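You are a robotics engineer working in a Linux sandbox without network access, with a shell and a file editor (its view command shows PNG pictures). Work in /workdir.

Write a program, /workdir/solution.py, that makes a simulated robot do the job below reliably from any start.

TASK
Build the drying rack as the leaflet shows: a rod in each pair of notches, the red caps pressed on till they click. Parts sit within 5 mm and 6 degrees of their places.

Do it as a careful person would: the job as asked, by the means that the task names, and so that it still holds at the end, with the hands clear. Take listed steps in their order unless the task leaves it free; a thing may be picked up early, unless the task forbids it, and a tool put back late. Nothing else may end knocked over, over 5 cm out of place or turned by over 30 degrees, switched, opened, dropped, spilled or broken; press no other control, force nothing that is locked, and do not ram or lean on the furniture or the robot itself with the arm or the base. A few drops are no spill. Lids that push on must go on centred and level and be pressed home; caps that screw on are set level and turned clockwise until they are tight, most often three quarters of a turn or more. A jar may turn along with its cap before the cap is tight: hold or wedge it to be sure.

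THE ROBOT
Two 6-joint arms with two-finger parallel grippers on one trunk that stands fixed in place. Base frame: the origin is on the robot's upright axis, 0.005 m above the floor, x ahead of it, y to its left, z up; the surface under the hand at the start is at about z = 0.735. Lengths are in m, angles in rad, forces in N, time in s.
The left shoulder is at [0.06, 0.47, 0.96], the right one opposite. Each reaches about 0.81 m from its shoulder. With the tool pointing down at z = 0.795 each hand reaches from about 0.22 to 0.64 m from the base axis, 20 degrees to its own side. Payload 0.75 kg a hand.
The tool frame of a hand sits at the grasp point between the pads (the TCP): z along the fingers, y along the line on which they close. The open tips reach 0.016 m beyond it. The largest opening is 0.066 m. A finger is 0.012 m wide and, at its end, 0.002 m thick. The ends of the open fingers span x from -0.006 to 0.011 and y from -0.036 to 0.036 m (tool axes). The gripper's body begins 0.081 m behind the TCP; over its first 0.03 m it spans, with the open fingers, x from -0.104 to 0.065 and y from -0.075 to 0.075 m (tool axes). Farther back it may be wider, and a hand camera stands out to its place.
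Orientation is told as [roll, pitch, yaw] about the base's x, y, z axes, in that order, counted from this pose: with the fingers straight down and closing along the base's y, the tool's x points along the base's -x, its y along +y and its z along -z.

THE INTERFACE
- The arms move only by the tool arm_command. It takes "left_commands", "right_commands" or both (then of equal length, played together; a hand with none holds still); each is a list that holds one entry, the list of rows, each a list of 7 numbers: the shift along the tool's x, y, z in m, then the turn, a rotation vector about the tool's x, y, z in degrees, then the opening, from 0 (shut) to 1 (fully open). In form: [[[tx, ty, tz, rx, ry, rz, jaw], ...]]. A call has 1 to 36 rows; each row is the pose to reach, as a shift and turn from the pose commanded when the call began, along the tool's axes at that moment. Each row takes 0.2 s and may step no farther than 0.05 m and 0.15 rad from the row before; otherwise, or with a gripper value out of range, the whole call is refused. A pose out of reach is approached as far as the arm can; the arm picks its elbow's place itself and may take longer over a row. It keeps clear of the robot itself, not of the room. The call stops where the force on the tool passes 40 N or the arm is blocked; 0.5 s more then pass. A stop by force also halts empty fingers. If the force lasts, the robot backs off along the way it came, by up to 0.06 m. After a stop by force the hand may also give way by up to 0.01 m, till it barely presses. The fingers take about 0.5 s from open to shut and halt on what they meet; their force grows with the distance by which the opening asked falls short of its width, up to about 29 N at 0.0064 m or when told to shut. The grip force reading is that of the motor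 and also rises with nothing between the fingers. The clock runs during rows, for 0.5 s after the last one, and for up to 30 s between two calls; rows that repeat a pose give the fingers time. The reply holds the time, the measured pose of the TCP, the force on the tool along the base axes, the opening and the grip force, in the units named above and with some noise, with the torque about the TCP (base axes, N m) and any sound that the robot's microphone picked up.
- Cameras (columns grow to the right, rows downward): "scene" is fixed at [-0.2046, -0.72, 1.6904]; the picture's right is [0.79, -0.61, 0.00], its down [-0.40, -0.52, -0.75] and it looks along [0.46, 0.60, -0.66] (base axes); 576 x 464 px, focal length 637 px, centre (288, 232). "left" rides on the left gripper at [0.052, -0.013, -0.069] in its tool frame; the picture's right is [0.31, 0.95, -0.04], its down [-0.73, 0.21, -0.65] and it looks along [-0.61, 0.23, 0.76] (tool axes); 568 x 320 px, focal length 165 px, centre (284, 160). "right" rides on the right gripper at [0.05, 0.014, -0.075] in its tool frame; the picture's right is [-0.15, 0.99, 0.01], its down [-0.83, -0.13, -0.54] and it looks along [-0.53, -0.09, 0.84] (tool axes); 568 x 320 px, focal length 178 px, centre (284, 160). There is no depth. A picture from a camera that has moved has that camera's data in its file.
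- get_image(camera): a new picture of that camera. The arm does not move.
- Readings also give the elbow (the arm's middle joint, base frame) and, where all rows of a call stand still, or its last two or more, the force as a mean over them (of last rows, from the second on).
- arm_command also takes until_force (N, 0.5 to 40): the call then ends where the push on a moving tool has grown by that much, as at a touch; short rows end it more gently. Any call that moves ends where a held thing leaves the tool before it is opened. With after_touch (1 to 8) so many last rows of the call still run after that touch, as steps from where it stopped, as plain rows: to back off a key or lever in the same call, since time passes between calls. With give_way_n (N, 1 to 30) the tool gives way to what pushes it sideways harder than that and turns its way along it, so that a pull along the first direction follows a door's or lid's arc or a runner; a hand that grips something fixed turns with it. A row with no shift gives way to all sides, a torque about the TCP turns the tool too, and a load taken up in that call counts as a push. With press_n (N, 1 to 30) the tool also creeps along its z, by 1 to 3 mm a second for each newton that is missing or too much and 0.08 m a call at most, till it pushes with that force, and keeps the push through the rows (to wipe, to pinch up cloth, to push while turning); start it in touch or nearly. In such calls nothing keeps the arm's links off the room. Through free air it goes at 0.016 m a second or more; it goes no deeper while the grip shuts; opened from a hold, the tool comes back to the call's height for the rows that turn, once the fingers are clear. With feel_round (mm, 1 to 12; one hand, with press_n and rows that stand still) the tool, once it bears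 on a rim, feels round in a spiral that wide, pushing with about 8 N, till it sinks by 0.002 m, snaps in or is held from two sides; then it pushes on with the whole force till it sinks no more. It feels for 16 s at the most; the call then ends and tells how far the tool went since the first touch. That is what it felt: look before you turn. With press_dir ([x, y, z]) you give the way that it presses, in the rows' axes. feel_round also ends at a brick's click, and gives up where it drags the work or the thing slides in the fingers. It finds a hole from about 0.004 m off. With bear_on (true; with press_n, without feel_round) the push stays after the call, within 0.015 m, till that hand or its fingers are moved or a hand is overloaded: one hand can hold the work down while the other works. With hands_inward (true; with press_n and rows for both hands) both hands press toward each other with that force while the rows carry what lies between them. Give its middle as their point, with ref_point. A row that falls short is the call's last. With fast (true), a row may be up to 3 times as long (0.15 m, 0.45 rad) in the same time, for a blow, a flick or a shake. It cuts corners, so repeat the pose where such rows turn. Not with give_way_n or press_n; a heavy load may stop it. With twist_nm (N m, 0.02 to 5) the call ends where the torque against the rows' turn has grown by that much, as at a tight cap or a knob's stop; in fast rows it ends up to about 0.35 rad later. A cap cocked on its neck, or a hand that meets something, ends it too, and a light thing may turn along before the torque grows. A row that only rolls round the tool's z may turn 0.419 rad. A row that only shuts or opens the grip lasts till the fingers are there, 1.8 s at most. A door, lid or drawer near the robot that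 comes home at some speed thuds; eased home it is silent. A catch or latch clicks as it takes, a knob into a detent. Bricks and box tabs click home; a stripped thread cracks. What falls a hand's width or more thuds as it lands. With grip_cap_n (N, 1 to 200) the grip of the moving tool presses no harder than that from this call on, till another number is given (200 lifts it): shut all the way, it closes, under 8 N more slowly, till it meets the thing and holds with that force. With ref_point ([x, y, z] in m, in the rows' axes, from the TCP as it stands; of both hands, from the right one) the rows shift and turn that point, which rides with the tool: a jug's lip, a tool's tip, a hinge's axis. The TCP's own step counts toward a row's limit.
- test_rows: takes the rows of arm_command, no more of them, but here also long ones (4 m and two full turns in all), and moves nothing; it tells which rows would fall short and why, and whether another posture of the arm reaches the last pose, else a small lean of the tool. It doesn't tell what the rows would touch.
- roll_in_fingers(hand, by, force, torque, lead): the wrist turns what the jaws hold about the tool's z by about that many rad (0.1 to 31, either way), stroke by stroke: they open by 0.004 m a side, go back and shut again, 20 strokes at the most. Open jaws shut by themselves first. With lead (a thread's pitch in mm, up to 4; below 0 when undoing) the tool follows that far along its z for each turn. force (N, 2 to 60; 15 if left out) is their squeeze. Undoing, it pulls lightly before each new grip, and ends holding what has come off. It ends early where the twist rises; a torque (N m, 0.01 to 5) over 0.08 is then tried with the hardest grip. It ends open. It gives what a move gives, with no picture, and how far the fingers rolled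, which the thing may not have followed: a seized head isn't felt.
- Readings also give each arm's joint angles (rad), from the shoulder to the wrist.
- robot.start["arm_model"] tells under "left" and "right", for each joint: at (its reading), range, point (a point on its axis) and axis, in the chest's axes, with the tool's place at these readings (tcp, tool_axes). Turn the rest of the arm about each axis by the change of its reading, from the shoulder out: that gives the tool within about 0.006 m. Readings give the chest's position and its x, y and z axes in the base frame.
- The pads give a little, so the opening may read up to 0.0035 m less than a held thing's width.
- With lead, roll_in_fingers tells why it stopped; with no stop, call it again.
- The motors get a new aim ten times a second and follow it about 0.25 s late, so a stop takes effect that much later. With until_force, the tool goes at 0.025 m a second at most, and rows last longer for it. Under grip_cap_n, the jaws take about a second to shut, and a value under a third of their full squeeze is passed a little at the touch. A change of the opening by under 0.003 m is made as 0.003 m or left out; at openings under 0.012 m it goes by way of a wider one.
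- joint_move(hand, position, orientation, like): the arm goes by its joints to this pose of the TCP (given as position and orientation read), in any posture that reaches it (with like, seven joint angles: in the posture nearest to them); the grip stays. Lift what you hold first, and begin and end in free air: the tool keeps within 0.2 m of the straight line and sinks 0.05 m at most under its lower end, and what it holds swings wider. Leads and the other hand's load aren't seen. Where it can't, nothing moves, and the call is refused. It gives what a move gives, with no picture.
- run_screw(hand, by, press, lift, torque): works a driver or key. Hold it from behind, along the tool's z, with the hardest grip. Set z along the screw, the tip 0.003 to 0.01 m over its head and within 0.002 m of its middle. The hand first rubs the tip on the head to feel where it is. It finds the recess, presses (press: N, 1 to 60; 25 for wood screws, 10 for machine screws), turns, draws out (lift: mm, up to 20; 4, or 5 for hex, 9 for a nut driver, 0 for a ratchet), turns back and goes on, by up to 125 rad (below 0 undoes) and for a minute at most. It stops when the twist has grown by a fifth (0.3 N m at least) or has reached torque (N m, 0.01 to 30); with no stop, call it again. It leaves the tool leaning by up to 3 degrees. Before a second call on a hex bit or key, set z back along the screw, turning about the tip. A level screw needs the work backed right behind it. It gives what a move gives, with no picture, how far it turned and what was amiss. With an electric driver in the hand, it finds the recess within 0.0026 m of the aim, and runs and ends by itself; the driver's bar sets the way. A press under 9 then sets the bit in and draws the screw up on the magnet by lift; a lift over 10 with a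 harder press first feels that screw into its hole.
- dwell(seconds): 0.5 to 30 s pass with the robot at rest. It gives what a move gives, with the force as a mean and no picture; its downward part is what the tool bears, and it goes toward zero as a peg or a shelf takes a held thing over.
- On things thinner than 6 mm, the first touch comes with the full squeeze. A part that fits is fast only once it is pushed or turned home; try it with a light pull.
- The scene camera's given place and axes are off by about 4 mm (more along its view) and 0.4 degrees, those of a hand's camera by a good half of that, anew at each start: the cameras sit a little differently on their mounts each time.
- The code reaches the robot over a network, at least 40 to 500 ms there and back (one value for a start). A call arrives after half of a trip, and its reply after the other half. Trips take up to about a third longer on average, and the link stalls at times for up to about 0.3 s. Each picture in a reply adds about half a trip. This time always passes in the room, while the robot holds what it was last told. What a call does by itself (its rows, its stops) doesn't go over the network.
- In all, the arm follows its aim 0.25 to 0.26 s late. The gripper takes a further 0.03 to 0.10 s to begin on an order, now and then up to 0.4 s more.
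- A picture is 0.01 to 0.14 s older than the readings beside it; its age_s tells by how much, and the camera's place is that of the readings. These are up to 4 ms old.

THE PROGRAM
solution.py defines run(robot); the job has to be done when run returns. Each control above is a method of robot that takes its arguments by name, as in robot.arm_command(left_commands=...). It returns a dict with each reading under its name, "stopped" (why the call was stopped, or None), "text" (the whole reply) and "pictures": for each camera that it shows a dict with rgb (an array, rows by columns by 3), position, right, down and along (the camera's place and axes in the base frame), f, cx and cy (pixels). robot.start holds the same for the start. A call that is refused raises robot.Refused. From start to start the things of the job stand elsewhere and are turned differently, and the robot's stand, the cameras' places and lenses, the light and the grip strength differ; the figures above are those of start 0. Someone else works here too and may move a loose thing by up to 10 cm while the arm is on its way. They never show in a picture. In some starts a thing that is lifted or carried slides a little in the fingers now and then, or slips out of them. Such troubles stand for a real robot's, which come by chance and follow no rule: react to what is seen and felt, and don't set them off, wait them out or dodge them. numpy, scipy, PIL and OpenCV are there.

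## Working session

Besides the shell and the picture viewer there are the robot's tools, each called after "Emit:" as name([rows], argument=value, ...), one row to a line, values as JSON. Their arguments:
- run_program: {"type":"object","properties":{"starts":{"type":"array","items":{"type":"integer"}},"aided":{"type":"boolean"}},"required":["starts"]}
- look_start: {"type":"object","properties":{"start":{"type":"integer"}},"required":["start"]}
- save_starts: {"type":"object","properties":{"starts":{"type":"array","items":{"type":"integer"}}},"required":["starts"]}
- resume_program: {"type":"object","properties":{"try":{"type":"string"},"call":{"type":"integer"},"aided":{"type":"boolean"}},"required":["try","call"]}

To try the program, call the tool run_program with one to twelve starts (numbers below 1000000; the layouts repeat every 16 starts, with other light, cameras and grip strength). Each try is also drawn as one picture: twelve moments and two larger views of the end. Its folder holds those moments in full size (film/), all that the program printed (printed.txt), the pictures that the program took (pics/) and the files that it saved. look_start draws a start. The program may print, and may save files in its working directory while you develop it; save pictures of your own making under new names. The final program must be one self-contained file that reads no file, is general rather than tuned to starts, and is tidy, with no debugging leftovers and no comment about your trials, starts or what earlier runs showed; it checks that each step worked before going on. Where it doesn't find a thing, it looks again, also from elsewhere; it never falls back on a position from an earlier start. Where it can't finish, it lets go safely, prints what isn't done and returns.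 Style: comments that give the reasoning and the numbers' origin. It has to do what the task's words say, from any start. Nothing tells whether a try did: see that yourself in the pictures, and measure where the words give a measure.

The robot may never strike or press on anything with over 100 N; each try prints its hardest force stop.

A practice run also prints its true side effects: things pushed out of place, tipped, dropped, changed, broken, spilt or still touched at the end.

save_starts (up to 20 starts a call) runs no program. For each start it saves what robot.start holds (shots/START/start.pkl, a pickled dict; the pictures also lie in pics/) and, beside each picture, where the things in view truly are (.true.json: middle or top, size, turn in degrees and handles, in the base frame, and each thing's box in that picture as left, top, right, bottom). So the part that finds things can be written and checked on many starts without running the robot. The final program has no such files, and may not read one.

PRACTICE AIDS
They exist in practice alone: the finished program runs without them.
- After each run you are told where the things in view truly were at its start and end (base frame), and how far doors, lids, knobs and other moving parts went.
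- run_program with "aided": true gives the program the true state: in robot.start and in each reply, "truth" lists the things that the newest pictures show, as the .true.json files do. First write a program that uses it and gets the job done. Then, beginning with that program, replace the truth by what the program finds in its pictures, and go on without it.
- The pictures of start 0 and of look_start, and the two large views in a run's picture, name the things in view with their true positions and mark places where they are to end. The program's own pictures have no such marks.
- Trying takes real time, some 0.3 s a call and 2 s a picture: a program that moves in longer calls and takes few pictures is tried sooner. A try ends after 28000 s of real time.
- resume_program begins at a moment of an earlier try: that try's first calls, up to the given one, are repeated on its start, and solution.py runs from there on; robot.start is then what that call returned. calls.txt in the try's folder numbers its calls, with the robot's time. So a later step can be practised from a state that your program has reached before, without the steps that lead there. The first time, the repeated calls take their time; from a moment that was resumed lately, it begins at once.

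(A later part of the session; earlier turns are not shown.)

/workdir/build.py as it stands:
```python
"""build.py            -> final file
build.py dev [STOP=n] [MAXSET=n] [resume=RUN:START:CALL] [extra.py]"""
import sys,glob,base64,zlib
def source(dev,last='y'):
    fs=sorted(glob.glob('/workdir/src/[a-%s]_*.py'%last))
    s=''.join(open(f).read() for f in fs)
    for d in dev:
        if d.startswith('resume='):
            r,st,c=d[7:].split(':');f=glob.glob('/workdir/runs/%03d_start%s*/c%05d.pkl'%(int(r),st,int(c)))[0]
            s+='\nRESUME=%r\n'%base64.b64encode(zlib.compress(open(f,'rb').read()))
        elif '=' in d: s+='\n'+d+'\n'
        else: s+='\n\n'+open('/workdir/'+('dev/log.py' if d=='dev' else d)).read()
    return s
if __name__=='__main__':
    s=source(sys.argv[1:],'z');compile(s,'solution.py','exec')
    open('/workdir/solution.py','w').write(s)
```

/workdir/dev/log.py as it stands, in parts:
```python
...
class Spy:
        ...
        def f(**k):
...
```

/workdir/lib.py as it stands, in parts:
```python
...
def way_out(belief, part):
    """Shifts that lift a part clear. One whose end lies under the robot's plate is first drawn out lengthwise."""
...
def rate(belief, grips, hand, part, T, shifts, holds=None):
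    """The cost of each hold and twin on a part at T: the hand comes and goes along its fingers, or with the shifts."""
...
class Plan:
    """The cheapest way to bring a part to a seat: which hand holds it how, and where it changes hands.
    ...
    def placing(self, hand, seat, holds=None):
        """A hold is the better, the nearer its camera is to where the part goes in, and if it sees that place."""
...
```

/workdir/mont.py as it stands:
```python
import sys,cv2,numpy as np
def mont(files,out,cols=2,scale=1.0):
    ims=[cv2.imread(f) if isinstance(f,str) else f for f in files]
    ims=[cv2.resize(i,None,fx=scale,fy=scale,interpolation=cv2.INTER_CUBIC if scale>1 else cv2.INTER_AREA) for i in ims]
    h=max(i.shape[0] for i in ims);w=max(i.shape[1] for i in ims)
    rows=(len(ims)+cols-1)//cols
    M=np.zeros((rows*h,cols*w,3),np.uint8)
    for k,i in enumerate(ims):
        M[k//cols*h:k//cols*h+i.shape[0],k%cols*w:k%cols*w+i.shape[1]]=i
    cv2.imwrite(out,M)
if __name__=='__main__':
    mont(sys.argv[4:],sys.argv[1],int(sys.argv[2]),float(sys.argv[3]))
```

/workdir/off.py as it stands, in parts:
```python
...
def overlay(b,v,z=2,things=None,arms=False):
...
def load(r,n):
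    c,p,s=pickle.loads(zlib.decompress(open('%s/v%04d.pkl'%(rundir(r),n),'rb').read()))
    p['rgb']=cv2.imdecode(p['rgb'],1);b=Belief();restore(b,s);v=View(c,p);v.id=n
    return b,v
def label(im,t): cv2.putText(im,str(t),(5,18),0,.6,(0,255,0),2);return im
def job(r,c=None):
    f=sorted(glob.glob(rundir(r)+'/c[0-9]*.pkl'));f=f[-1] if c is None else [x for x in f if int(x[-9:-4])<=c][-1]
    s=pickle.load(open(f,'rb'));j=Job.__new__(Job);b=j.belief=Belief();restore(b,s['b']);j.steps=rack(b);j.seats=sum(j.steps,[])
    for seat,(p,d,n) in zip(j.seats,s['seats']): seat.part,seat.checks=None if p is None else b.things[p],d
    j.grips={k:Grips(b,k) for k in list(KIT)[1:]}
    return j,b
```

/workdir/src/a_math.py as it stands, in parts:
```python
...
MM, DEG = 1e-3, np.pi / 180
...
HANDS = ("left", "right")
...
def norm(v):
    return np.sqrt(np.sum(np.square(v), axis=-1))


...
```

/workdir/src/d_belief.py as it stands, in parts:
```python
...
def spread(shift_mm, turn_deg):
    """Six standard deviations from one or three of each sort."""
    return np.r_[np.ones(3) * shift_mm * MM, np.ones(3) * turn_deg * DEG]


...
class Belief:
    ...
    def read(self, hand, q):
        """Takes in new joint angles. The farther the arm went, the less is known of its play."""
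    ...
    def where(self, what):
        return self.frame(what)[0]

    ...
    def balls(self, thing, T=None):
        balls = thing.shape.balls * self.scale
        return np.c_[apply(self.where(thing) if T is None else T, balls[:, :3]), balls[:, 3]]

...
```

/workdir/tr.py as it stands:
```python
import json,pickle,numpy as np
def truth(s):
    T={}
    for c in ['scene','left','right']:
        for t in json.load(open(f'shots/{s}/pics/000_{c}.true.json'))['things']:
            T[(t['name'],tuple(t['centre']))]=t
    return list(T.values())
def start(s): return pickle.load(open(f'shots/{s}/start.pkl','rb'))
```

```bash
cd /workdir && ./lg 33 202 120 150 | cut -c1-130; echo ...;  ./lg 33 202 260 280 | cut -c1-130; echo ...; ./lg 33 202 335 350 'step'| cut -c1-130 | tail -12; echo ...;  ./lg 33 202 410 465 'travel|see' | cut -c1-130;  echo ...; ./lg 33 202 578 632 'travel' | cut -c1-130
```

```text
120 see v40 right  post20 .80/472(2.4,.3)
122 step r z47.6 off [.7 1.1 1.3 -.2 -.2 0]  F [-3.9 -2.5 .6] o26.9
123 step r z51.4 off [-2.1 -.7 -2.5 .1 .4 0]  F [1.8 .1 .5] o26.9
124 step r z50.1 off [-1.6 -1.0 -1.2 .1 .3 -.1]  F [2.7 1.5 -.2] o26.9
125 step r z47.4 off [1.3 .2 1.6 0 -.2 0]  F [3.5 2.3 -1.0] o26.9
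126 see v41 right  post20 .90/433(.4,.1)
127 step r z31.2 off [1.3 .9 1.5 .1 -.3 0]  F [-4.7 -2.0 .1] o26.9
128 step r z27.2 off [1.2 .9 -.3 .1 -.2 .1]  F [-5.5 -2.9 3.7] o27.2
129 step r z27.2 off [1.2 .8 -.3 .1 -.2 .1]  F [-6.0 -2.3 3.3] o27.2
130 step r z27.4 off [-.3 0 -.4 0 0 0]  F [-6.6 -2.9 4.3] o27.2
132 step r z26.3 off [0 0 -.1 0 0 0] push 0 F [-1.8 -.6 .7] o11.2
134 step r z46.3 off [-.2 .3 3.4 0 -.1 0] push 0 F [3.5 2.2 -1.9] o27.2
135 step r z78.6 off [-.4 .6 2.0 .1 -.1 -.1] push 0 F [3.8 1.8 -1.9] o27.2
135 SETBACK in take the fingers haven't closed squarely on the post
135 STOCK
136 travel r stand_aside [49.6 -70.5 98.0] q [-.5 .5 1.1 0 1.5 -1.4] off 2.4
137 see v42 scene  base0 .82/1032(.8,.1)
137 see v42 scene  teal1 .01/467(3.2,.3) yell3 .74/455(3.0,.2) yell4 .74/463(3.4,.4) cap5 .88/70(3.3,.2) cap6 .77/69(3.1,.2) cap7 
138 travel r vantage [59.3 -18.0 81.4] q [.7 .8 1.2 -.7 .9 -2.2] off 1.2
140 see v43 right  base0 .71/554(2.8,.3) post20 .80/462(2.4,.6)
141 travel r vantage [64.7 -19.2 81.8] q [.5 .9 1.1 -.3 .6 -2.0] off .9
142 see v44 right  base0 .72/460(2.5,.3) post17 .44/568(.8,.3)
143 travel r vantage [60.2 -18.6 83.4] q [.7 1.0 .9 -.8 1.2 -2.6] off 1.8
144 see v45 right  base0 .53/270(1.2,.2) post17 .29/481(.9,.2)
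145 travel r vantage [63.9 -26.2 83.2] q [.4 .8 1.1 -.1 .8 -1.6] off 2.9
146 see v46 right  base0 .50/478(.6,.1) post17 .49/456(3.4,.3)
146 FORGET post17
147 travel r vantage [53.3 -31.2 82.5] q [.3 .6 1.5 0 1.0 -2.4] off 2.5
148 see v47 right  base0 .65/395(1.7,.2) teal1 .78/1035(2.7,1.6)
148 find v42 teal rail  left [] .9s
148 find v42 post  left [1.2 1.0 1.0] 1.3s
149 travel r vantage [43.4 -30.8 81.4] q [.5 .4 1.9 -.2 .8 -2.2] off 1.8
150 see v48 right  teal1 .71/1118(1.2,.2) yell3 .78/878(2.5,.7) yell4 .74/1153(1.7,.8)
150 find v48 teal rail teal2[42.9 -33.0 73.3] z[0 0 1.0] left [] 1.0s
150 find v48 post  left [] 1.3s
...
260 see v78 scene  base0 .84/720(.3,0) post17 .37/129(.2,0)
260 measured post17 h [1.2] aside .3 turn .9 sd [.4 .3 .3] 
260 SEAT 3 post [40.2 13.5 74.2] base [526.2 54.6 721.1] 113.7 scale .9911
260 SETBACK in fill no way to bring the post to its place
260 STOCK
261 travel l stand_aside [53.8 59.7 99.5] q [.3 .5 1.1 0 1.6 -2.4] off 3.0
262 travel r stand_aside [49.7 -70.6 98.0] q [-.5 .5 1.1 0 1.5 -2.5] off 2.1
263 see v79 scene  base0 .80/983(.2,0)
263 see v79 scene  teal1 .01/471(.3,0) teal2 .00/477(.4,0) yell3 .74/455(.3,0) yell4 .74/463(.4,.1) cap5 .88/70(.2,.1) cap6 .82/69
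264 travel r vantage [49.2 -24.9 81.5] q [.5 .7 1.3 -.1 1.3 -2.8] off 1.7
266 see v80 right  base0 .64/425(1.7,.1) teal1 .80/1405(2.6,.2)
268 travel r vantage [43.2 -36.0 82.1] q [0 .3 2.3 1.3 .7 -1.5] off 2.4
269 see v81 right  base0 .39/846(1.4,.1) teal2 .74/1472(4.9,.8)
270 travel r vantage [69.7 -26.5 81.1] q [.3 1.0 .9 0 .7 -.2] off 1.9
271 see v82 right  base0 .41/358(1.1,0) post18 .74/676(3.8,0)
271 SEEK 3 missing []
271 SEAT 3 post [40.2 13.5 74.2] base [525.8 54.3 721.4] 113.8 scale .9913
271 SETBACK in fill no way to bring the post to its place
271 STOCK
272 travel r stand_aside [49.8 -70.5 98.0] q [-.5 .5 1.1 0 1.5 -.2] off 2.2
273 see v83 scene  base0 .80/982(.3,0)
273 see v83 scene  teal1 .01/471(.1,0) teal2 .00/477(.2,0) yell3 .74/455(.2,0) yell4 .74/463(.2,0) cap5 .87/70(.1,0) cap6 .82/69(.
274 travel r vantage [55.4 -32.4 80.9] q [.1 .9 1.1 .6 1.4 1.5] off .6
275 see v84 right  teal1 .82/1078(1.0,.7)
276 travel r vantage [44.5 -31.1 82.0] q [.6 .5 1.7 -.5 1.1 .9] off 1.7
277 see v85 right  teal2 .86/1256(4.1,1.5)
278 travel r vantage [66.9 -23.6 79.9] q [.3 .9 1.1 .2 .5 .7] off 1.6
279 see v86 right  post18 .76/596(.9,0)
279 SEEK 3 missing []
279 SEAT 3 post [40.2 13.5 74.2] base [526.1 54.6 721.6] 113.8 scale .9915
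279 SETBACK in fill no way to bring the post to its place
279 STOCK
280 travel r stand_aside [49.8 -70.5 98.0] q [-.5 .5 1.1 0 1.5 .7] off 1.9
...
338 travel r vantage [48.0 -28.8 81.1] q [.4 .5 1.7 -.1 .9 1.6] off .9
339 see v116 right  teal1 .86/1159(.6,1.2)
340 travel r vantage [42.1 -39.5 81.3] q [0 .4 1.9 .5 1.0 2.2] off .6
341 see v117 right  teal2 .76/1238(1.7,.9)
342 travel r vantage [65.0 -24.2 81.2] q [.2 .9 1.0 .7 .9 2.5] off 1.5
343 see v118 right  base0 .56/684(1.3,.4) post18 .85/657(1.0,1.1)
343 SEEK 3 missing []
343 SEAT 3 post [40.2 13.5 74.3] base [525.8 54.2 722.1] 113.7 scale .9916
343 TAKE right post18 at[  3   2 125] z[-.9 -.5  . ] x[. . 1.] toolz [.5 .2 -.9]
345 travel r take [67.2 -26.5 79.9] q [.3 .9 1.1 -.1 .6 -1.5] off 2.6
346 see v119 right  post18 .82/544(1.3,.6)
349 see v120 right  post18 .83/401(.4,.1)
...
411 measured post18 h [0] aside .6 turn .7 sd [.4 .6 .4] 
411 SEAT 4 teal rail [57.7 -6.0 82.6] base [525.7 54.8 722.3] 113.8 scale .9912
412 TAKE right teal2 at[ 0  0 19] z[ .5  .  -.9] x[ .9 -.   .5] toolz [-.2 .5 -.9]
416 step r z46.7 off [.1 .2 1.5 .3 -.2 -.1]  F [.6 .1 1.4] o31.0
418 step r z32.0 off [.2 1.7 1.4 -.1 -.5 .1]  F [1.5 -.2 1.6] o31.0
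419 step r z28.5 off [-.5 0 -.3 0 -.3 .1]  F [-.6 -1.1 .8] o31.0
421 step r z28.1 off [0 .1 -.1 0 0 .1] push 0 F [-.9 -.1 1.1] o23.7
423 step r z46.9 off [1.1 -.1 1.2 0 -.2 -.3] push 0 F [-1.1 .7 -2.0] o30.7
424 step r z74.7 off [.5 -.7 1.0 .1 -.3 -.3] push 0 F [.5 .1 -1.8] o30.7
424 SETBACK in take the fingers haven't closed squarely on the teal rail
424 STOCK
431 SEEK 3 missing []
431 SEAT 4 teal rail [57.7 -6.0 82.6] base [525.7 54.8 722.1] 113.9 scale .9912
431 TAKE right teal2 at[-36   0  19] z[ .5  .  -.9] x[ .9 -.   .5] toolz [-.2 .5 -.9]
435 step r z46.4 off [-.4 1.5 1.4 -.3 -.3 .1]  F [-.9 1.0 1.0] o30.7
436 step r z46.7 off [1.0 -.2 1.2 0 -.2 -.1]  F [3.1 .2 -1.7] o30.7
438 step r z47.4 off [0 -1.1 .5 0 -.1 -.4]  F [3.1 .8 -1.5] o30.7
439 step r z33.4 off [.3 .2 -.2 .1 0 -.1]  F [.8 -.1 1.4] o30.7
440 step r z27.4 off [1.3 -.4 .6 .2 -.3 -.1]  F [-1.9 .3 1.1] o30.7
441 step r z26.9 off [.2 -.5 1.1 .1 -.2 .1]  F [-.2 0 -1.3] o30.7
443 step r z26.9 off [0 0 .1 0 0 0] push 0 F [-.2 -.8 .1] o24.0
445 step r z45.2 off [1.4 -.4 1.8 -.1 -.2 -.1] push 0 F [-.2 .1 -2.3] o31.0
446 step r z73.7 off [.6 -.2 .9 -.1 -.1 -.1] push 0 F [-.6 -1.2 -1.9] o31.0
446 SETBACK in take the fingers haven't closed squarely on the teal rail
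446 STOCK
453 SEEK 3 missing []
453 SEAT 4 teal rail [57.7 -6.0 82.5] base [525.6 54.8 721.9] 113.9 scale .9910
453 TAKE right teal1 at[-75   0  10] z[ .5  .  -.9] x[-.9  .  -.5] toolz [-.2 .5 -.9]
457 step r z40.5 off [-.8 .3 .7 -.2 -.2 .1]  F [.8 .6 1.6] o31.0
459 step r z38.8 off [.7 .8 2.2 .2 -.2 0]  F [2.6 .1 -.9] o31.0
460 step r z40.3 off [.2 .5 .7 .2 -.1 -.1]  F [3.7 -.6 -1.7] o31.0
461 step r z26.5 off [0 .2 -.2 -.1 -.1 0]  F [.8 .2 .2] o31.0
462 step r z24.6 off [-.9 2.6 -3.5 -.2 0 .2]  F [-1.2 -2.1 7.5] o30.7
463 step r z24.5 off [-1.2 2.4 -3.4 -.2 .1 .1]  F [-2.7 -1.7 9.2] o30.7
464 SETBACK in step something is in the way of the right hand
465 step r z25.0 off [.3 .2 -.6 -.1 -.1 .2] push 0 F [-3.0 .5 .6] o31.0
...
578 see v187 right  teal2 .87/1160(1.4,.5)
580 step r z45.3 off [2.4 1.9 2.4 .3 -.2 -.3]  F [.8 .7 1.1] o30.7
581 step r z45.7 off [1.1 .7 1.9 0 -.4 0]  F [-1.3 -1.0 -1.0] o30.7
582 step r z48.4 off [-1.3 .1 -.8 -.1 .1 -.2]  F [.9 1.7 -1.6] o30.7
583 step r z47.3 off [-.3 .6 .3 .1 -.2 0]  F [-.5 -1.3 .8] o30.7
584 see v188 right  teal2 .85/1015(.2,.1)
585 step r z32.9 off [.3 -.1 -.2 -.1 .1 -.1]  F [.7 .3 .7] o30.7
586 step r z26.8 off [.7 .2 .7 .3 -.2 -.1]  F [-.6 -1.0 .9] o30.7
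588 step r z26.8 off [0 0 0 0 0 0] push 0 F [1.3 .2 2.0] o24.0
590 step r z45.3 off [.3 1.1 1.4 .1 -.5 .1] push 0 F [.7 -.4 -1.7] o31.0
591 step r z72.8 off [0 1.8 1.7 .2 -.5 -.1] push 0 F [.3 -.1 -1.7] o31.0
591 SETBACK in take the fingers haven't closed squarely on the teal rail
591 STOCK
593 see v189 scene  base0 .77/893(.5,.1)
593 see v189 scene  teal1 .16/428(.2,0) teal2 .00/477(.2,0) yell3 .74/448(.7,1.3) yell4 .63/462(.2,0) cap5 .88/70(.2,0) cap6 .84/6
596 see v190 right  base0 .36/47(.8,.1) teal2 .69/1427(2.5,.6)
598 see v191 right  base0 .90/623(.8,.1) teal1 .72/1429(2.4,1.1)
598 SEEK 3 missing []
598 SEAT 5 teal rail [47.6 16.6 83.2] base [525.7 54.6 722.1] 113.9 scale .9908
598 TAKE right teal2 at[36  0 19] z[-.5 -.  -.9] x[-.9 -.   .5] toolz [.1 -.5 -.9]
600 see v192 right  teal2 .86/1165(1.7,.6)
602 step r z46.0 off [.1 1.3 1.6 .4 -.1 -.2]  F [.8 .9 1.3] o31.0
603 step r z45.8 off [.4 1.2 1.8 .3 -.3 -.1]  F [1.1 .9 -1.6] o31.0
604 step r z47.6 off [-.6 -.3 0 -.3 0 -.2]  F [1.6 1.8 -1.6] o31.0
605 see v193 right  teal2 .87/1015(.4,.1)
606 step r z33.1 off [.2 .5 -.1 -.1 0 0]  F [.5 .3 1.2] o31.0
607 step r z26.9 off [.8 .3 .9 .4 -.2 .1]  F [-1.3 -.5 1.4] o31.0
609 step r z26.9 off [0 .1 -.1 0 0 0] push 0 F [.2 0 .8] o24.0
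611 step r z45.6 off [-.1 1.9 1.2 .2 -.5 .1] push 0 F [.6 -.1 -1.8] o31.0
612 step r z72.7 off [.2 1.2 1.8 .4 -.3 0] push 0 F [.6 .6 -1.8] o31.0
612 SETBACK in take the fingers haven't closed squarely on the teal rail
612 STOCK
614 see v194 scene  base0 .77/890(.2,0)
614 see v194 scene  teal1 .14/432(.4,0) teal2 .00/477(0,0) yell3 .73/448(.7,.6) yell4 .61/462(.1,0) cap5 .80/70(.3,.2) cap6 .84/69
617 see v195 right  teal2 .74/1550(1.3,1.0)
619 see v196 right  base0 .89/448(.9,.1) teal1 .79/1220(1.2,.3)
619 SEEK 3 missing []
619 SEAT 5 teal rail [47.6 16.7 83.1] base [525.6 54.9 722.1] 113.9 scale .9907
619 TAKE right teal2 at[36  0 19] z[-.5 -.  -.9] x[-.9 -.   .5] toolz [.1 -.5 -.9]
621 see v197 right  teal2 .88/1143(.7,.7)
623 step r z46.2 off [.3 .7 1.3 .2 -.2 -.4]  F [.7 .6 .9] o31.0
624 see v198 right  teal2 .84/1046(.5,.1)
625 step r z31.7 off [1.0 .5 1.1 .2 -.1 -.4]  F [1.0 .3 .6] o31.0
626 step r z27.4 off [-.2 .9 .1 0 0 .1]  F [.2 -.6 1.2] o31.0
628 step r z27.2 off [.1 .1 -.1 0 0 0] push 0 F [.8 .4 -2.8] o24.0
630 step r z45.1 off [0 2.2 2.0 .2 -.3 -.2] push 0 F [-.5 -.2 -2.3] o31.0
631 step r z73.2 off [.6 1.6 1.7 .2 -.5 -.1] push 0 F [-.6 .7 -1.1] o31.0
631 SETBACK in take the fingers haven't closed squarely on the teal rail
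631 STOCK
```

```bash
cd /workdir && ./lg 33 202 0 54 'travel' | cut -c1-150; for s in 203 205 206; do grep -m1 "SEAT 4" runs/033_start$s/log.txt; grep -m2 "find.*teal[12]\[" runs/033_start$s/log.txt | cut -c1-140; done; sed -n 1,32p src/c_parts.py; python - <<'E'
import cv2,numpy as np,glob
d='/workdir/runs/033_start202/pics/'
fs=sorted((int(f.split('/')[-1].split('_')[0]),f) for f in glob.glob(d+'*.png'))
sc=[f for n,f in fs if 'scene' in f];r=[f for n,f in fs if 'right' in f]
a=cv2.resize(cv2.imread(sc[2]),(864,696));b=cv2.resize(cv2.imread(r[-1]),(1136,696))
cv2.imwrite('/workdir/tmp/a.png',np.hstack([a,b]))
E
```

```text
8 find v1 base  left [] .3s
11 find v2 base base0[52.5 6.2 76.6] z[0 0 1.0] left [] .7s
13 see v3 left  base0 .69/1207(19.7,3.0)
16 see v4 left  base0 .60/1555(1.4,.6)
18 see v5 left  base0 .74/1423(6.0,.3)
20 see v6 left  base0 .71/1365(.5,.1)
22 see v7 left  base0 .69/1195(2.3,.2)
25 see v8 left  base0 .78/1432(2.5,.5)
29 see v9 right  base0 .49/1264(13.3,2.4)
32 see v10 right  base0 .28/1396(0,0)
34 see v11 right  base0 .34/1255(0,0)
36 see v12 right  base0 .50/1278(36.9,4.1)
38 see v13 right  base0 .51/1479(8.5,.8)
40 see v14 right  base0 .50/1519(1.2,1.0)
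42 see v1 scene  base0 .84/1050(7.9,.9)
42 see v3 left  base0 .73/1195(12.3,.9)
42 see v4 left  base0 .61/1566(8.9,.9)
42 see v5 left  base0 .74/1413(1.7,.3)
42 see v6 left  base0 .71/1370(1.7,.3)
42 see v7 left  base0 .69/1202(5.4,.4)
42 see v8 left  base0 .79/1430(1.6,.6)
42 see v9 right  base0 .51/1298(5.3,.9)
42 see v10 right  base0 .57/1156(11.3,1.3)
42 see v11 right  base0 .60/854(9.8,1.1)
42 see v12 right  base0 .59/1137(5.0,.7)
42 see v13 right  base0 .49/1506(8.3,1.1)
42 see v14 right  base0 .52/1521(3.0,.8)
42 see v15 scene  base0 .90/748(.1,.1)
42 find v15 teal rail  left [] .2s
42 find v15 yellow rail  left [1.5 1.5 1.5] 1.8s
42 find v15 cap  left [1.8 1.6 1.6] 1.1s
42 find v15 rod  left [1.5 1.5 1.5] 1.4s
42 find v15 post  left [.8 .7 .6] 1.5s
44 see v16 right 
44 find v16 teal rail  left [1.7 .9] .9s
44 find v16 yellow rail  left [1.6 1.5 .9] 2.2s
44 find v16 cap cap5[47.8 -44.1 72.2] z[0 0 1.0] cap6[54.8 -41.1 72.2] z[0 0 1.0] cap7[64.2 -39.7 72.0] z[0 0 1.0] left [1.8] .3s
44 find v16 rod  left [1.0] .9s
44 find v16 post  left [.6 .7 .6] 1.4s
46 see v17 right  cap7 .87/270(10.8,.3)
46 find v17 teal rail  left [] .0s
46 find v17 yellow rail  left [.6 .5 1.0] 2.1s
46 find v17 cap cap8[71.8 -37.3 72.7] z[0 0 1.0] left [] .1s
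46 find v17 rod  left [.8 .8 .8] 1.3s
46 find v17 post post17[65.7 -22.1 72.1] z[-.3 .9 0] post18[70.0 -22.9 72.8] z[.3 -.9 0] left [1.4 1.0 .8] 2.1s
48 see v18 right  cap5 .92/172(1.5,.5) cap6 .84/157(2.3,.7) cap7 .98/39(3.5,.5) post17 .15/514(3.3,.6) post18 .66/541(5.7,.6)
48 find v18 teal rail teal1[51.3 -29.4 73.1] z[0 0 1.0] left [] 2.2s
48 find v18 yellow rail yell3[55.7 -29.0 73.0] z[0 0 1.0] yell4[47.3 -30.7 73.1] z[.1 0 1.0] left [] 2.4s
48 find v18 rod  left [.7] .9s
48 find v18 post post19[59.1 -26.8 73.4] z[.3 -1.0 0] post20[62.6 -25.6 73.4] z[.3 -.9 0] left [] 1.7s
51 see v19 left  base0 .71/899(4.4,.5)
51 find v19 teal rail  left [] .1s
51 find v19 rod rod9[44.7 24.2 74.6] z[1.0 .2 0] rod10[44.0 27.3 74.7] z[1.0 .2 0] left [] .9s
53 see v20 left  rod9 .78/415(1.8,.9) rod10 .79/464(1.5,.8)
53 find v20 teal rail  left [] .1s
53 find v20 rod rod11[43.2 30.3 74.9] z[1.0 .2 0] rod12[41.7 36.5 74.9] z[1.0 .2 0] rod13[42.3 33.3 75.0] z[1.0 .2 0] rod14[41.3 39.6 75.0] z[1.0 .2 0
[ 266   430] SEAT 4 teal rail [48.9 -11.3 84.7] base [458.4 1.1 746.0] 105.2 scale 0.9417
[  42   104]   find v15 teal rail teal1[45.3 -31.3 76.3] z[0.0 0.0 1.0] left [1.3 1.3 1.3] 2.4s
[  44   114]   find v16 teal rail teal2[38.2 -34.4 76.4] z[0.0 0.0 1.0] left [] 1.4s
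[ 278   411] SEAT 4 teal rail [61.1 -8.8 84.9] base [571.2 28.1 744.0] 108.7 scale 0.9779
[  40    91]   find v15 teal rail teal1[54.5 -27.4 76.2] z[-0.0 -0.0 1.0] left [1.8 1.8 1.8] 2.1s
[  44   110]   find v17 teal rail teal2[50.5 -26.1 76.1] z[0.0 0.0 1.0] left [] 1.3s
[ 284   552] SEAT 4 teal rail [55.7 10.2 85.3] base [548.5 -29.0 741.1] -93.7 scale 1.0463
[  44   117]   find v15 teal rail teal1[45.8 -32.7 75.8] z[0.0 -0.0 1.0] left [1.4 0.7] 2.1s
[  46   130]   find v16 teal rail teal2[36.7 -32.7 75.8] z[-0.0 0.0 1.0] left [] 1.2s


# ---------------------------------------------------------------- the kit

# Sizes in mm of the kit at scale 1, measured by fitting these models to close pictures from many sides.
# All parts share one scale, which is estimated anew in each run.
SOCKET_X, SOCKET_Y, SOCKET_TOP, SOCKET_FLOOR, MAT_TOP = 125, 82, 45, 17, 17
COLLAR, SHOULDER_HEIGHT, POST_LENGTH, CAP_HEIGHT = 90, 170, 196, 20
BAR, TOOTH, NOTCHES = 14, 22, (-54, -18, 18, 54)
TRAY_FLOOR, TRAY_RIM = 0.005, 0.014  # in m above the table
# Hue in degrees and how far it may stray under a colour cast, least and most saturation, least brightness.
PAINTS = {"wood": (32, 23, 0.14, 2, 0.1), "yellow": (48, 20, 0.28, 2, 0.1), "teal": (167, 48, 0.17, 2, 0.07),
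          "red": (5, 22, 0.38, 2, 0.04), "mint": (155, 85, -1, 0.42, 0.2), "white": (0, 200, -1, 0.35, 0.3)}


class Shape:
    """A part's edges (to fit pictures), solids (to hide what is behind) and balls (to keep clear of)."""

    def __init__(self, paint, length, width, lying, is_round=False):
        self.paint, self.length, self.width, self.is_round = paint, length * MM, width * MM, is_round
        # Its poses at rest, long side along x, about a point 20 mm above the table: as laid out, and after a tumble.
        self.lying, self.tumbled = list(lying), []
        self.edges, self.solids, self.balls = np.zeros((0, 7)), np.zeros((0, 18, 4)), np.zeros((0, 4))
        self.paints, self.telling = np.zeros(0, int), np.zeros(0)

    def mark(self, paint=None, telling=1):
        """Notes the paint beside the edges drawn last, and how much they do to tell the part from others."""
        count = len(self.edges) - len(self.paints)
        self.paints = np.r_[self.paints, [list(PAINTS).index(paint or self.paint)] * count]
        self.telling = np.r_[self.telling, [telling] * count]
        return self
```

View /workdir/tmp/a.png

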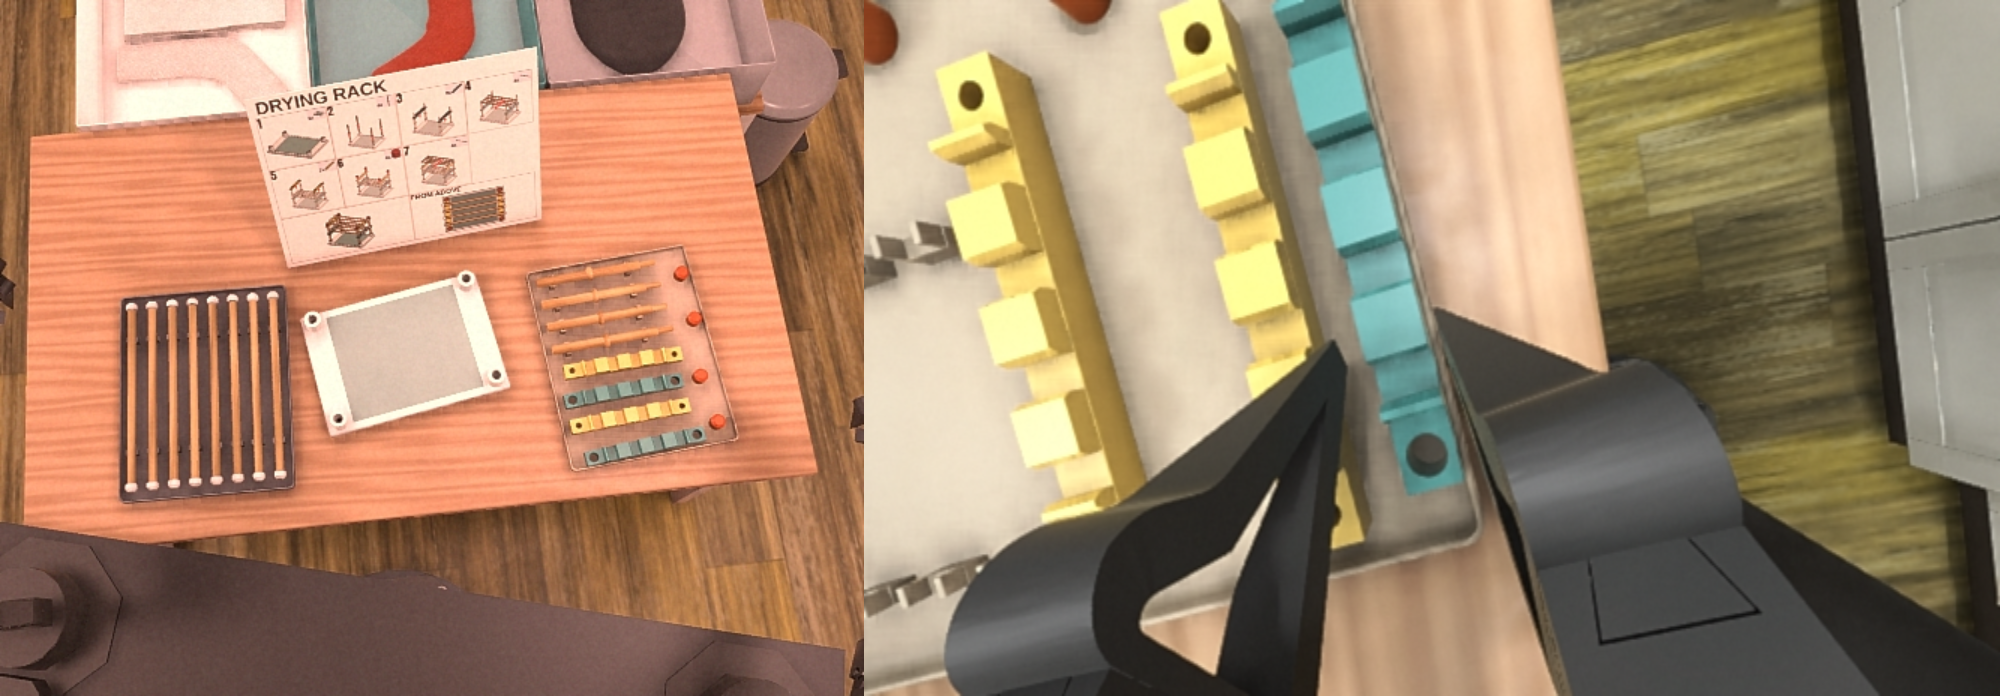

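```bash
cd /workdir && cat > t_202.py <<'E'
from off import *
bf,_=load('33:202',16);T=[]
for n in range(9,15):
    b0,v=load('33:202',n);bf.read('right',b0.reading['right']);bf.read('left',b0.reading['left']);bf.opening=b0.opening
    T.append(cv2.resize(label(overlay(bf,v,2,[bf.base]),n),(1000,563),interpolation=cv2.INTER_NEAREST))
cv2.imwrite('tmp/a.png',np.vstack([np.hstack(T[i:i+2]) for i in (0,2,4)]))
def show(b):
    print('table %.4f scale %.4f'%(b.table,b.scale),b['scene']/spread(1,1))
    for h in HANDS: print(' ',h,'zero',b[h,'zero']/DEG,'sag',b[h,'sag']/DEG,'stand',b[h,'stand']/MM,'mount',b[h,'mount']/spread(1,1))
    m=b.prior>0;print('  chi2',np.sum((b.x[m]/b.prior[m])**2),m.sum())
show(bf);j,b=job('33:202',279);show(b)
for s in (203,205,206): show(job('33:%d'%s)[1])
p=b.things[18];g=j.grips['post'];seat=j.seats[3];pl=Plan(b,g,p,seat)
print(b.balls(p)[[0,-1]]*1000)
for h in HANDS:
    c=rate(b,g,h,p,b.where(p),way_out(b,p));print(h,(c<np.inf).any(1).sum(),(pl.to_go[h]<np.inf).sum(),(pl.placing(h,seat)<np.inf).any(1).sum(),len(c))
E
OMP_NUM_THREADS=1 python t_202.py
```

```text
table 0.7213 scale 0.9975 [ 3.31 -1.64  0.86 -0.17  0.04  0.55]
  left zero [ 0.29  1.83 -0.7  -0.05 -1.91 -0.76] sag [ 0.    0.26 -0.99 -4.71 -1.67  0.  ] stand [-3.23 -0.1   9.21] mount [-0.78 -2.01 -7.79  0.06  0.01  0.01]
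  right zero [-1.66  0.23  1.02  2.55  1.54 -2.02] sag [ 0.    1.08  2.11 -7.98 -6.25  0.  ] stand [ 1.37  2.51 -6.21] mount [-1.6  -4.37  8.75 -0.14  0.8   0.48]
  chi2 81.60997263874361 58
table 0.7218 scale 0.9915 [ 9.19 -7.8   7.16 -0.51 -0.12  1.05]
  left zero [-0.32  1.54 -0.59 -0.05 -1.9  -0.78] sag [ 0.   -0.31 -0.02 -3.83 -1.98  0.  ] stand [-3.3   4.45  9.24] mount [-0.56 -3.11 -5.5   0.03  0.08  0.01]
  right zero [-1.22 -0.06 -0.    2.51  1.74 -1.38] sag [ 0.   -0.2  -0.39 -4.92 -2.43  0.  ] stand [ 2.26  2.69 -5.89] mount [ 0.15 -2.55  3.16  0.18  0.33  0.2 ]
  chi2 59.241687548580884 58
table 0.7464 scale 0.9424 [-4.97  0.13 -2.32  0.01 -0.33 -0.13]
  left zero [ 0.64 -0.26  0.2  -1.41  1.21 -2.4 ] sag [ 0.    0.27  0.78 -1.33 -0.39  0.  ] stand [-0.63  1.29 -3.07] mount [-1.51 -0.7   3.43 -0.02  0.12  0.06]
  right zero [-1.31  0.35 -0.16  4.9  -1.08 -0.49] sag [ 0.    0.4  -0.26  0.21 -0.04  0.  ] stand [-2.48 -3.1   0.93] mount [-0.36  0.27 -1.84  0.09  0.04  0.05]
  chi2 39.04176623186735 58
table 0.7453 scale 0.9792 [ 4.27 -5.82  7.18  0.03  0.24  0.22]
  left zero [ 0.62  0.1  -0.26 -2.23 -2.07  1.68] sag [ 0.   -0.15  0.55 -0.13  0.02  0.  ] stand [-2.85  0.97 -0.92] mount [-0.93 -1.87 -1.12  0.3   0.   -0.03]
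  right zero [-0.01  0.01 -0.08 -0.69 -1.12  0.6 ] sag [ 0.   -0.06  0.05 -0.55 -0.38  0.  ] stand [-0.48  1.25 -0.54] mount [ 0.3   2.45 -2.46  0.03 -0.05 -0.02]
  chi2 16.363538729964542 58
table 0.7416 scale 1.0453 [ 2.87  3.74 -2.58 -0.34  0.04 -0.49]
  left zero [-0.02  0.08 -0.45  0.05  2.04  1.98] sag [ 0.   -0.06  0.03 -0.42 -0.14  0.  ] stand [ 3.31  2.09 -0.96] mount [-1.12 -0.69  0.39  0.19  0.26  0.38]
  right zero [-0.91  0.1  -0.38  3.34  1.16  0.84] sag [ 0.    0.16 -0.08 -0.18  0.02  0.  ] stand [ 1.6  -2.22  0.36] mount [ 0.37  0.07  2.62  0.24 -0.19 -0.21]
  chi2 21.102395245442196 58
[[ 667.61 -144.59  738.43    7.44]
 [ 727.69 -319.98  736.66    4.96]]
left 0 78 36 94
right 0 79 43 94
```

View /workdir/tmp/a.png

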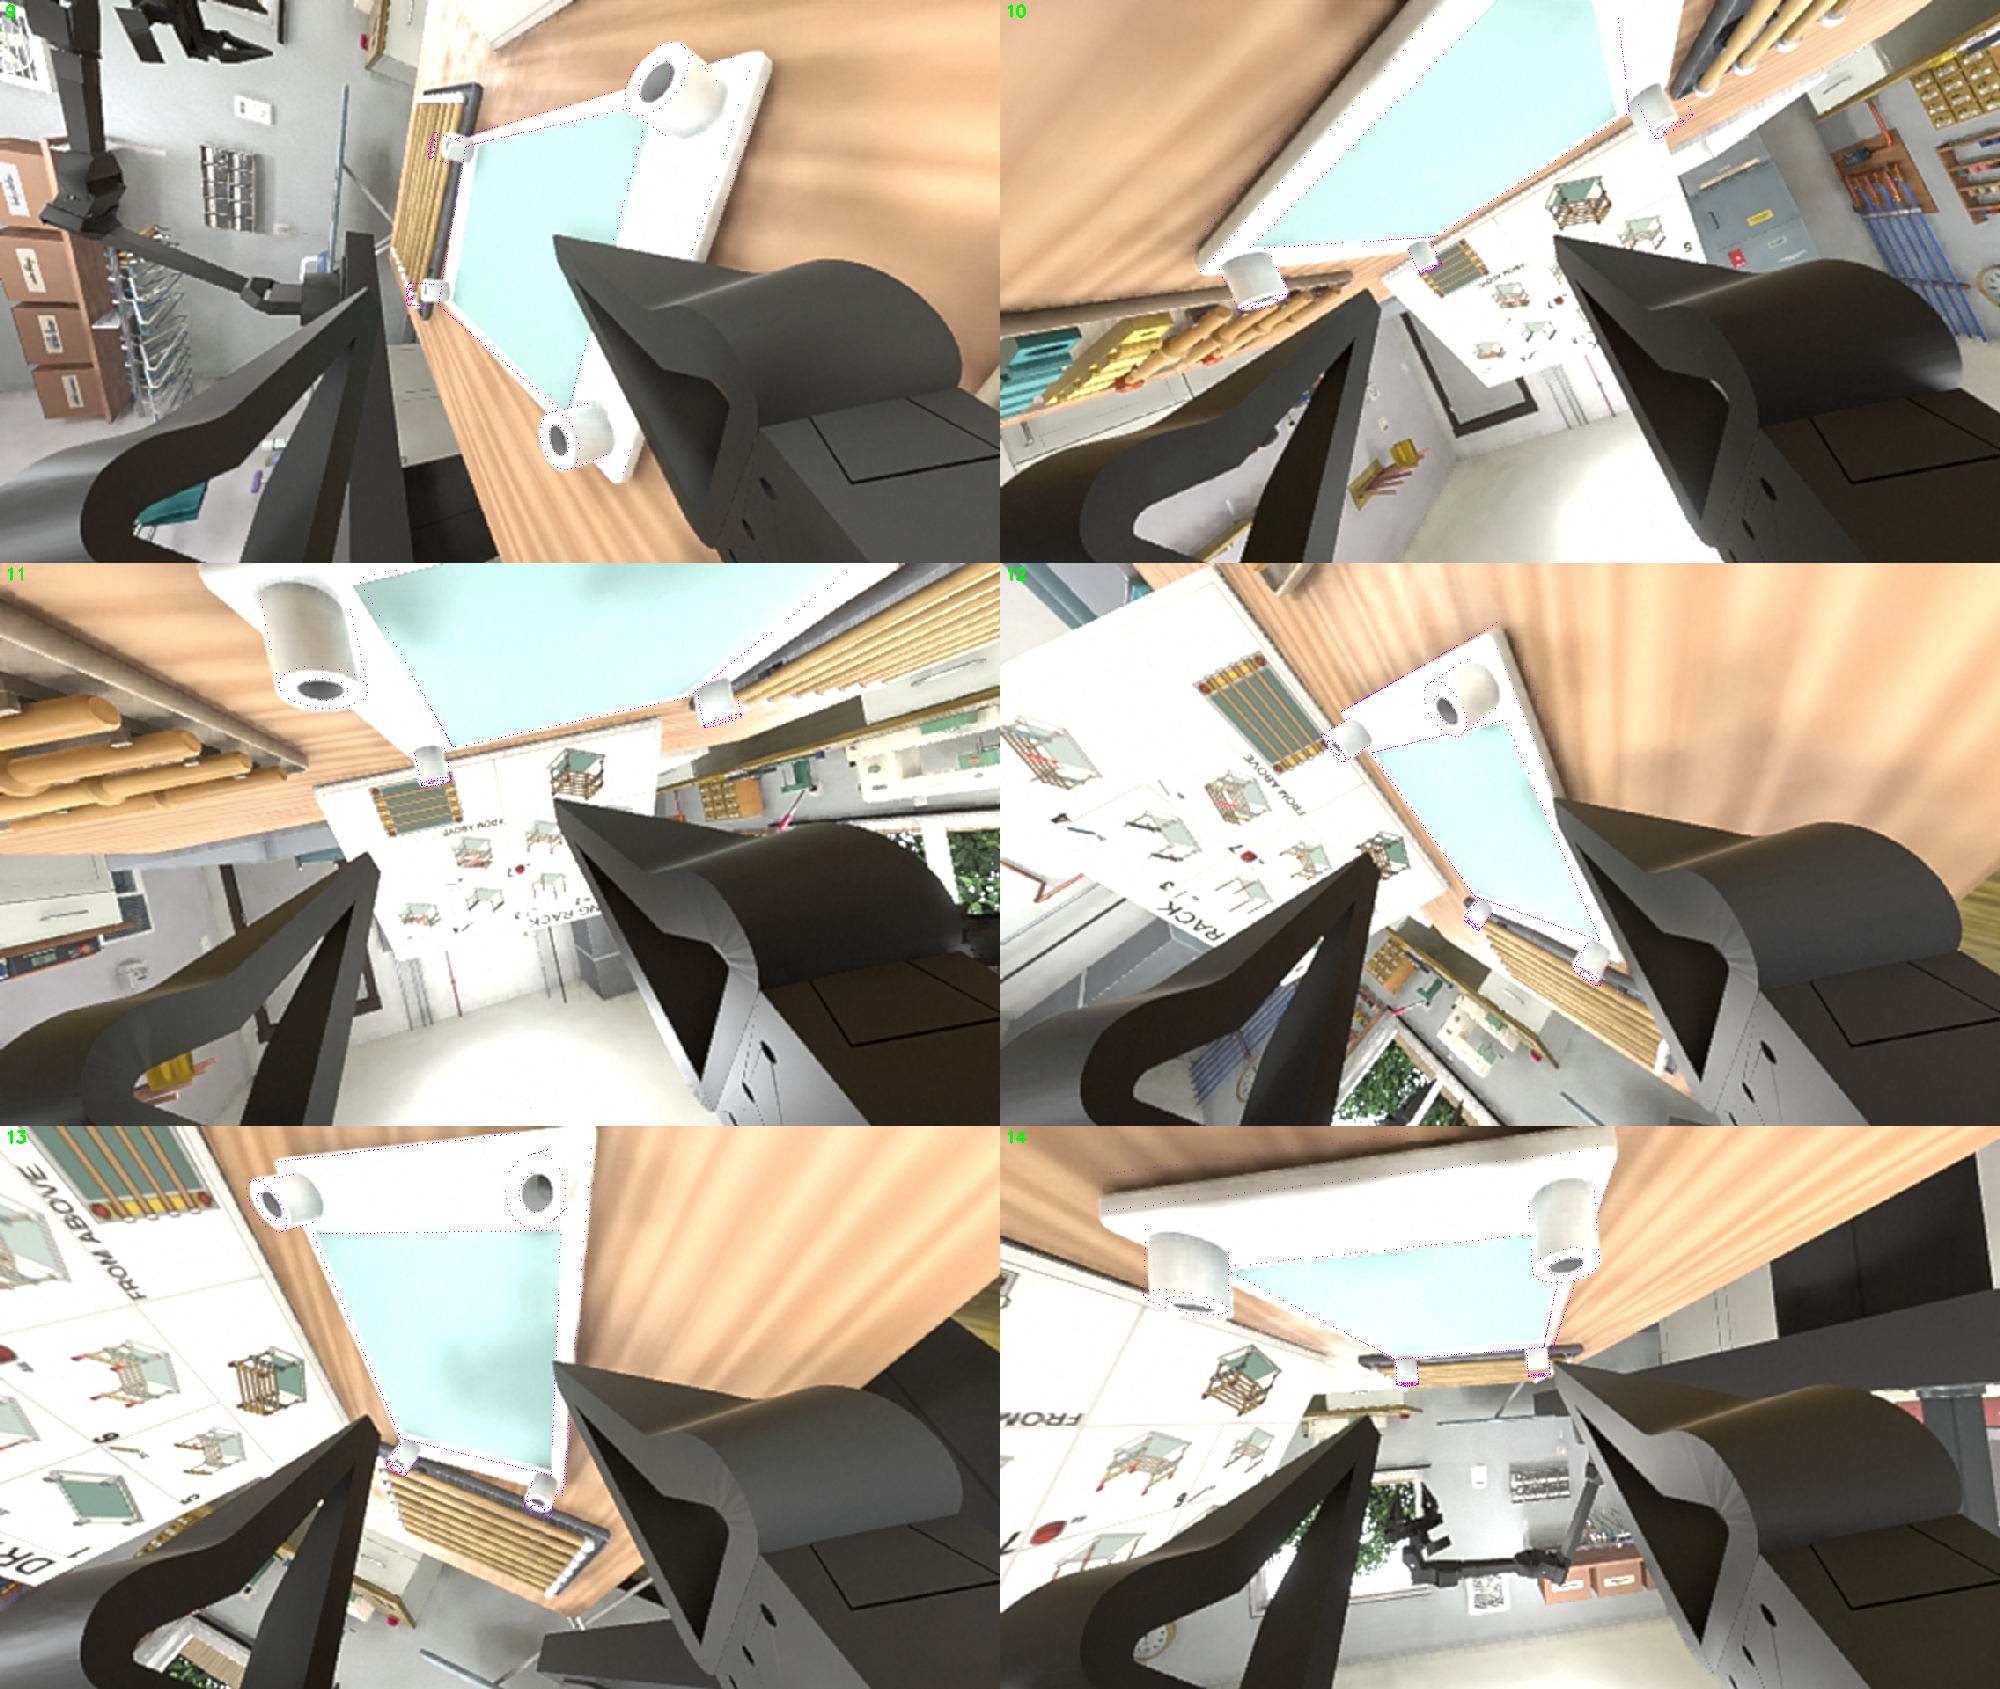

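```bash
cd /workdir && cat > t_cast.py <<'E'
from off import *
import json
def pic(f):
    c=json.load(open(f[:-4]+'.json'));c['rgb']=cv2.imread(f)[:,:,::-1];return c
def dark(rgb):
    p=cv2.blur(rgb.astype(np.float32),(5,5)).reshape(-1,3);v=p.mean(1);m=(v>25)&(v<max(np.percentile(v,12),85))
    return np.median(np.log((p[m]+1)/(p[m,1:2]+1)),0)[[0,2]],m.mean()
if __name__=='__main__':
  R=[];seen=set()
  for d in sorted(glob.glob('runs/0*_start*')+glob.glob('shots/*')):
    s=d.split('start')[-1].split('/')[-1];fs=[sorted(glob.glob(d+'/pics/000_%s.png'%c)) for c in('scene','left','right')]
    if s in seen or not all(fs): continue
    seen.add(s)
    for c,f in zip('slr',fs): R.append((*dark(pic(f[0])['rgb'])[0],s,c,f[0]))
  for c in 'slr':
    a=np.array([r[:2] for r in R if r[3]==c]);print(c,len(a),'r/g',np.percentile(a[:,0],[0,5,50,95,100]),'b/g',np.percentile(a[:,1],[0,5,50,95,100]))
  T=[]
  for grp in ('s','lr'):
    Q=[r for r in R if r[3] in grp];m=np.median([r[:2] for r in Q],0)
    for r in sorted(Q,key=lambda r:-norm(np.array(r[:2])-m))[:10]:
        T.append(label(cv2.resize(cv2.imread(r[4]),(400,270),interpolation=cv2.INTER_AREA),'%s%s %.2f %.2f'%(r[2],r[3],r[0],r[1])))
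  cv2.imwrite('tmp/a.png',np.vstack([np.hstack(T[i:i+5]) for i in range(0,20,5)]))
E
OMP_NUM_THREADS=1 python t_cast.py
```

```text
s 73 r/g [-0.08 -0.05  0.02  0.1   0.31] b/g [-0.13 -0.11 -0.02  0.08  0.11]
l 73 r/g [-0.12 -0.02  0.07  0.17  0.2 ] b/g [-0.21 -0.19 -0.08  0.    0.04]
r 73 r/g [-0.05 -0.02  0.07  0.17  0.22] b/g [-0.21 -0.17 -0.09  0.01  0.04]
```

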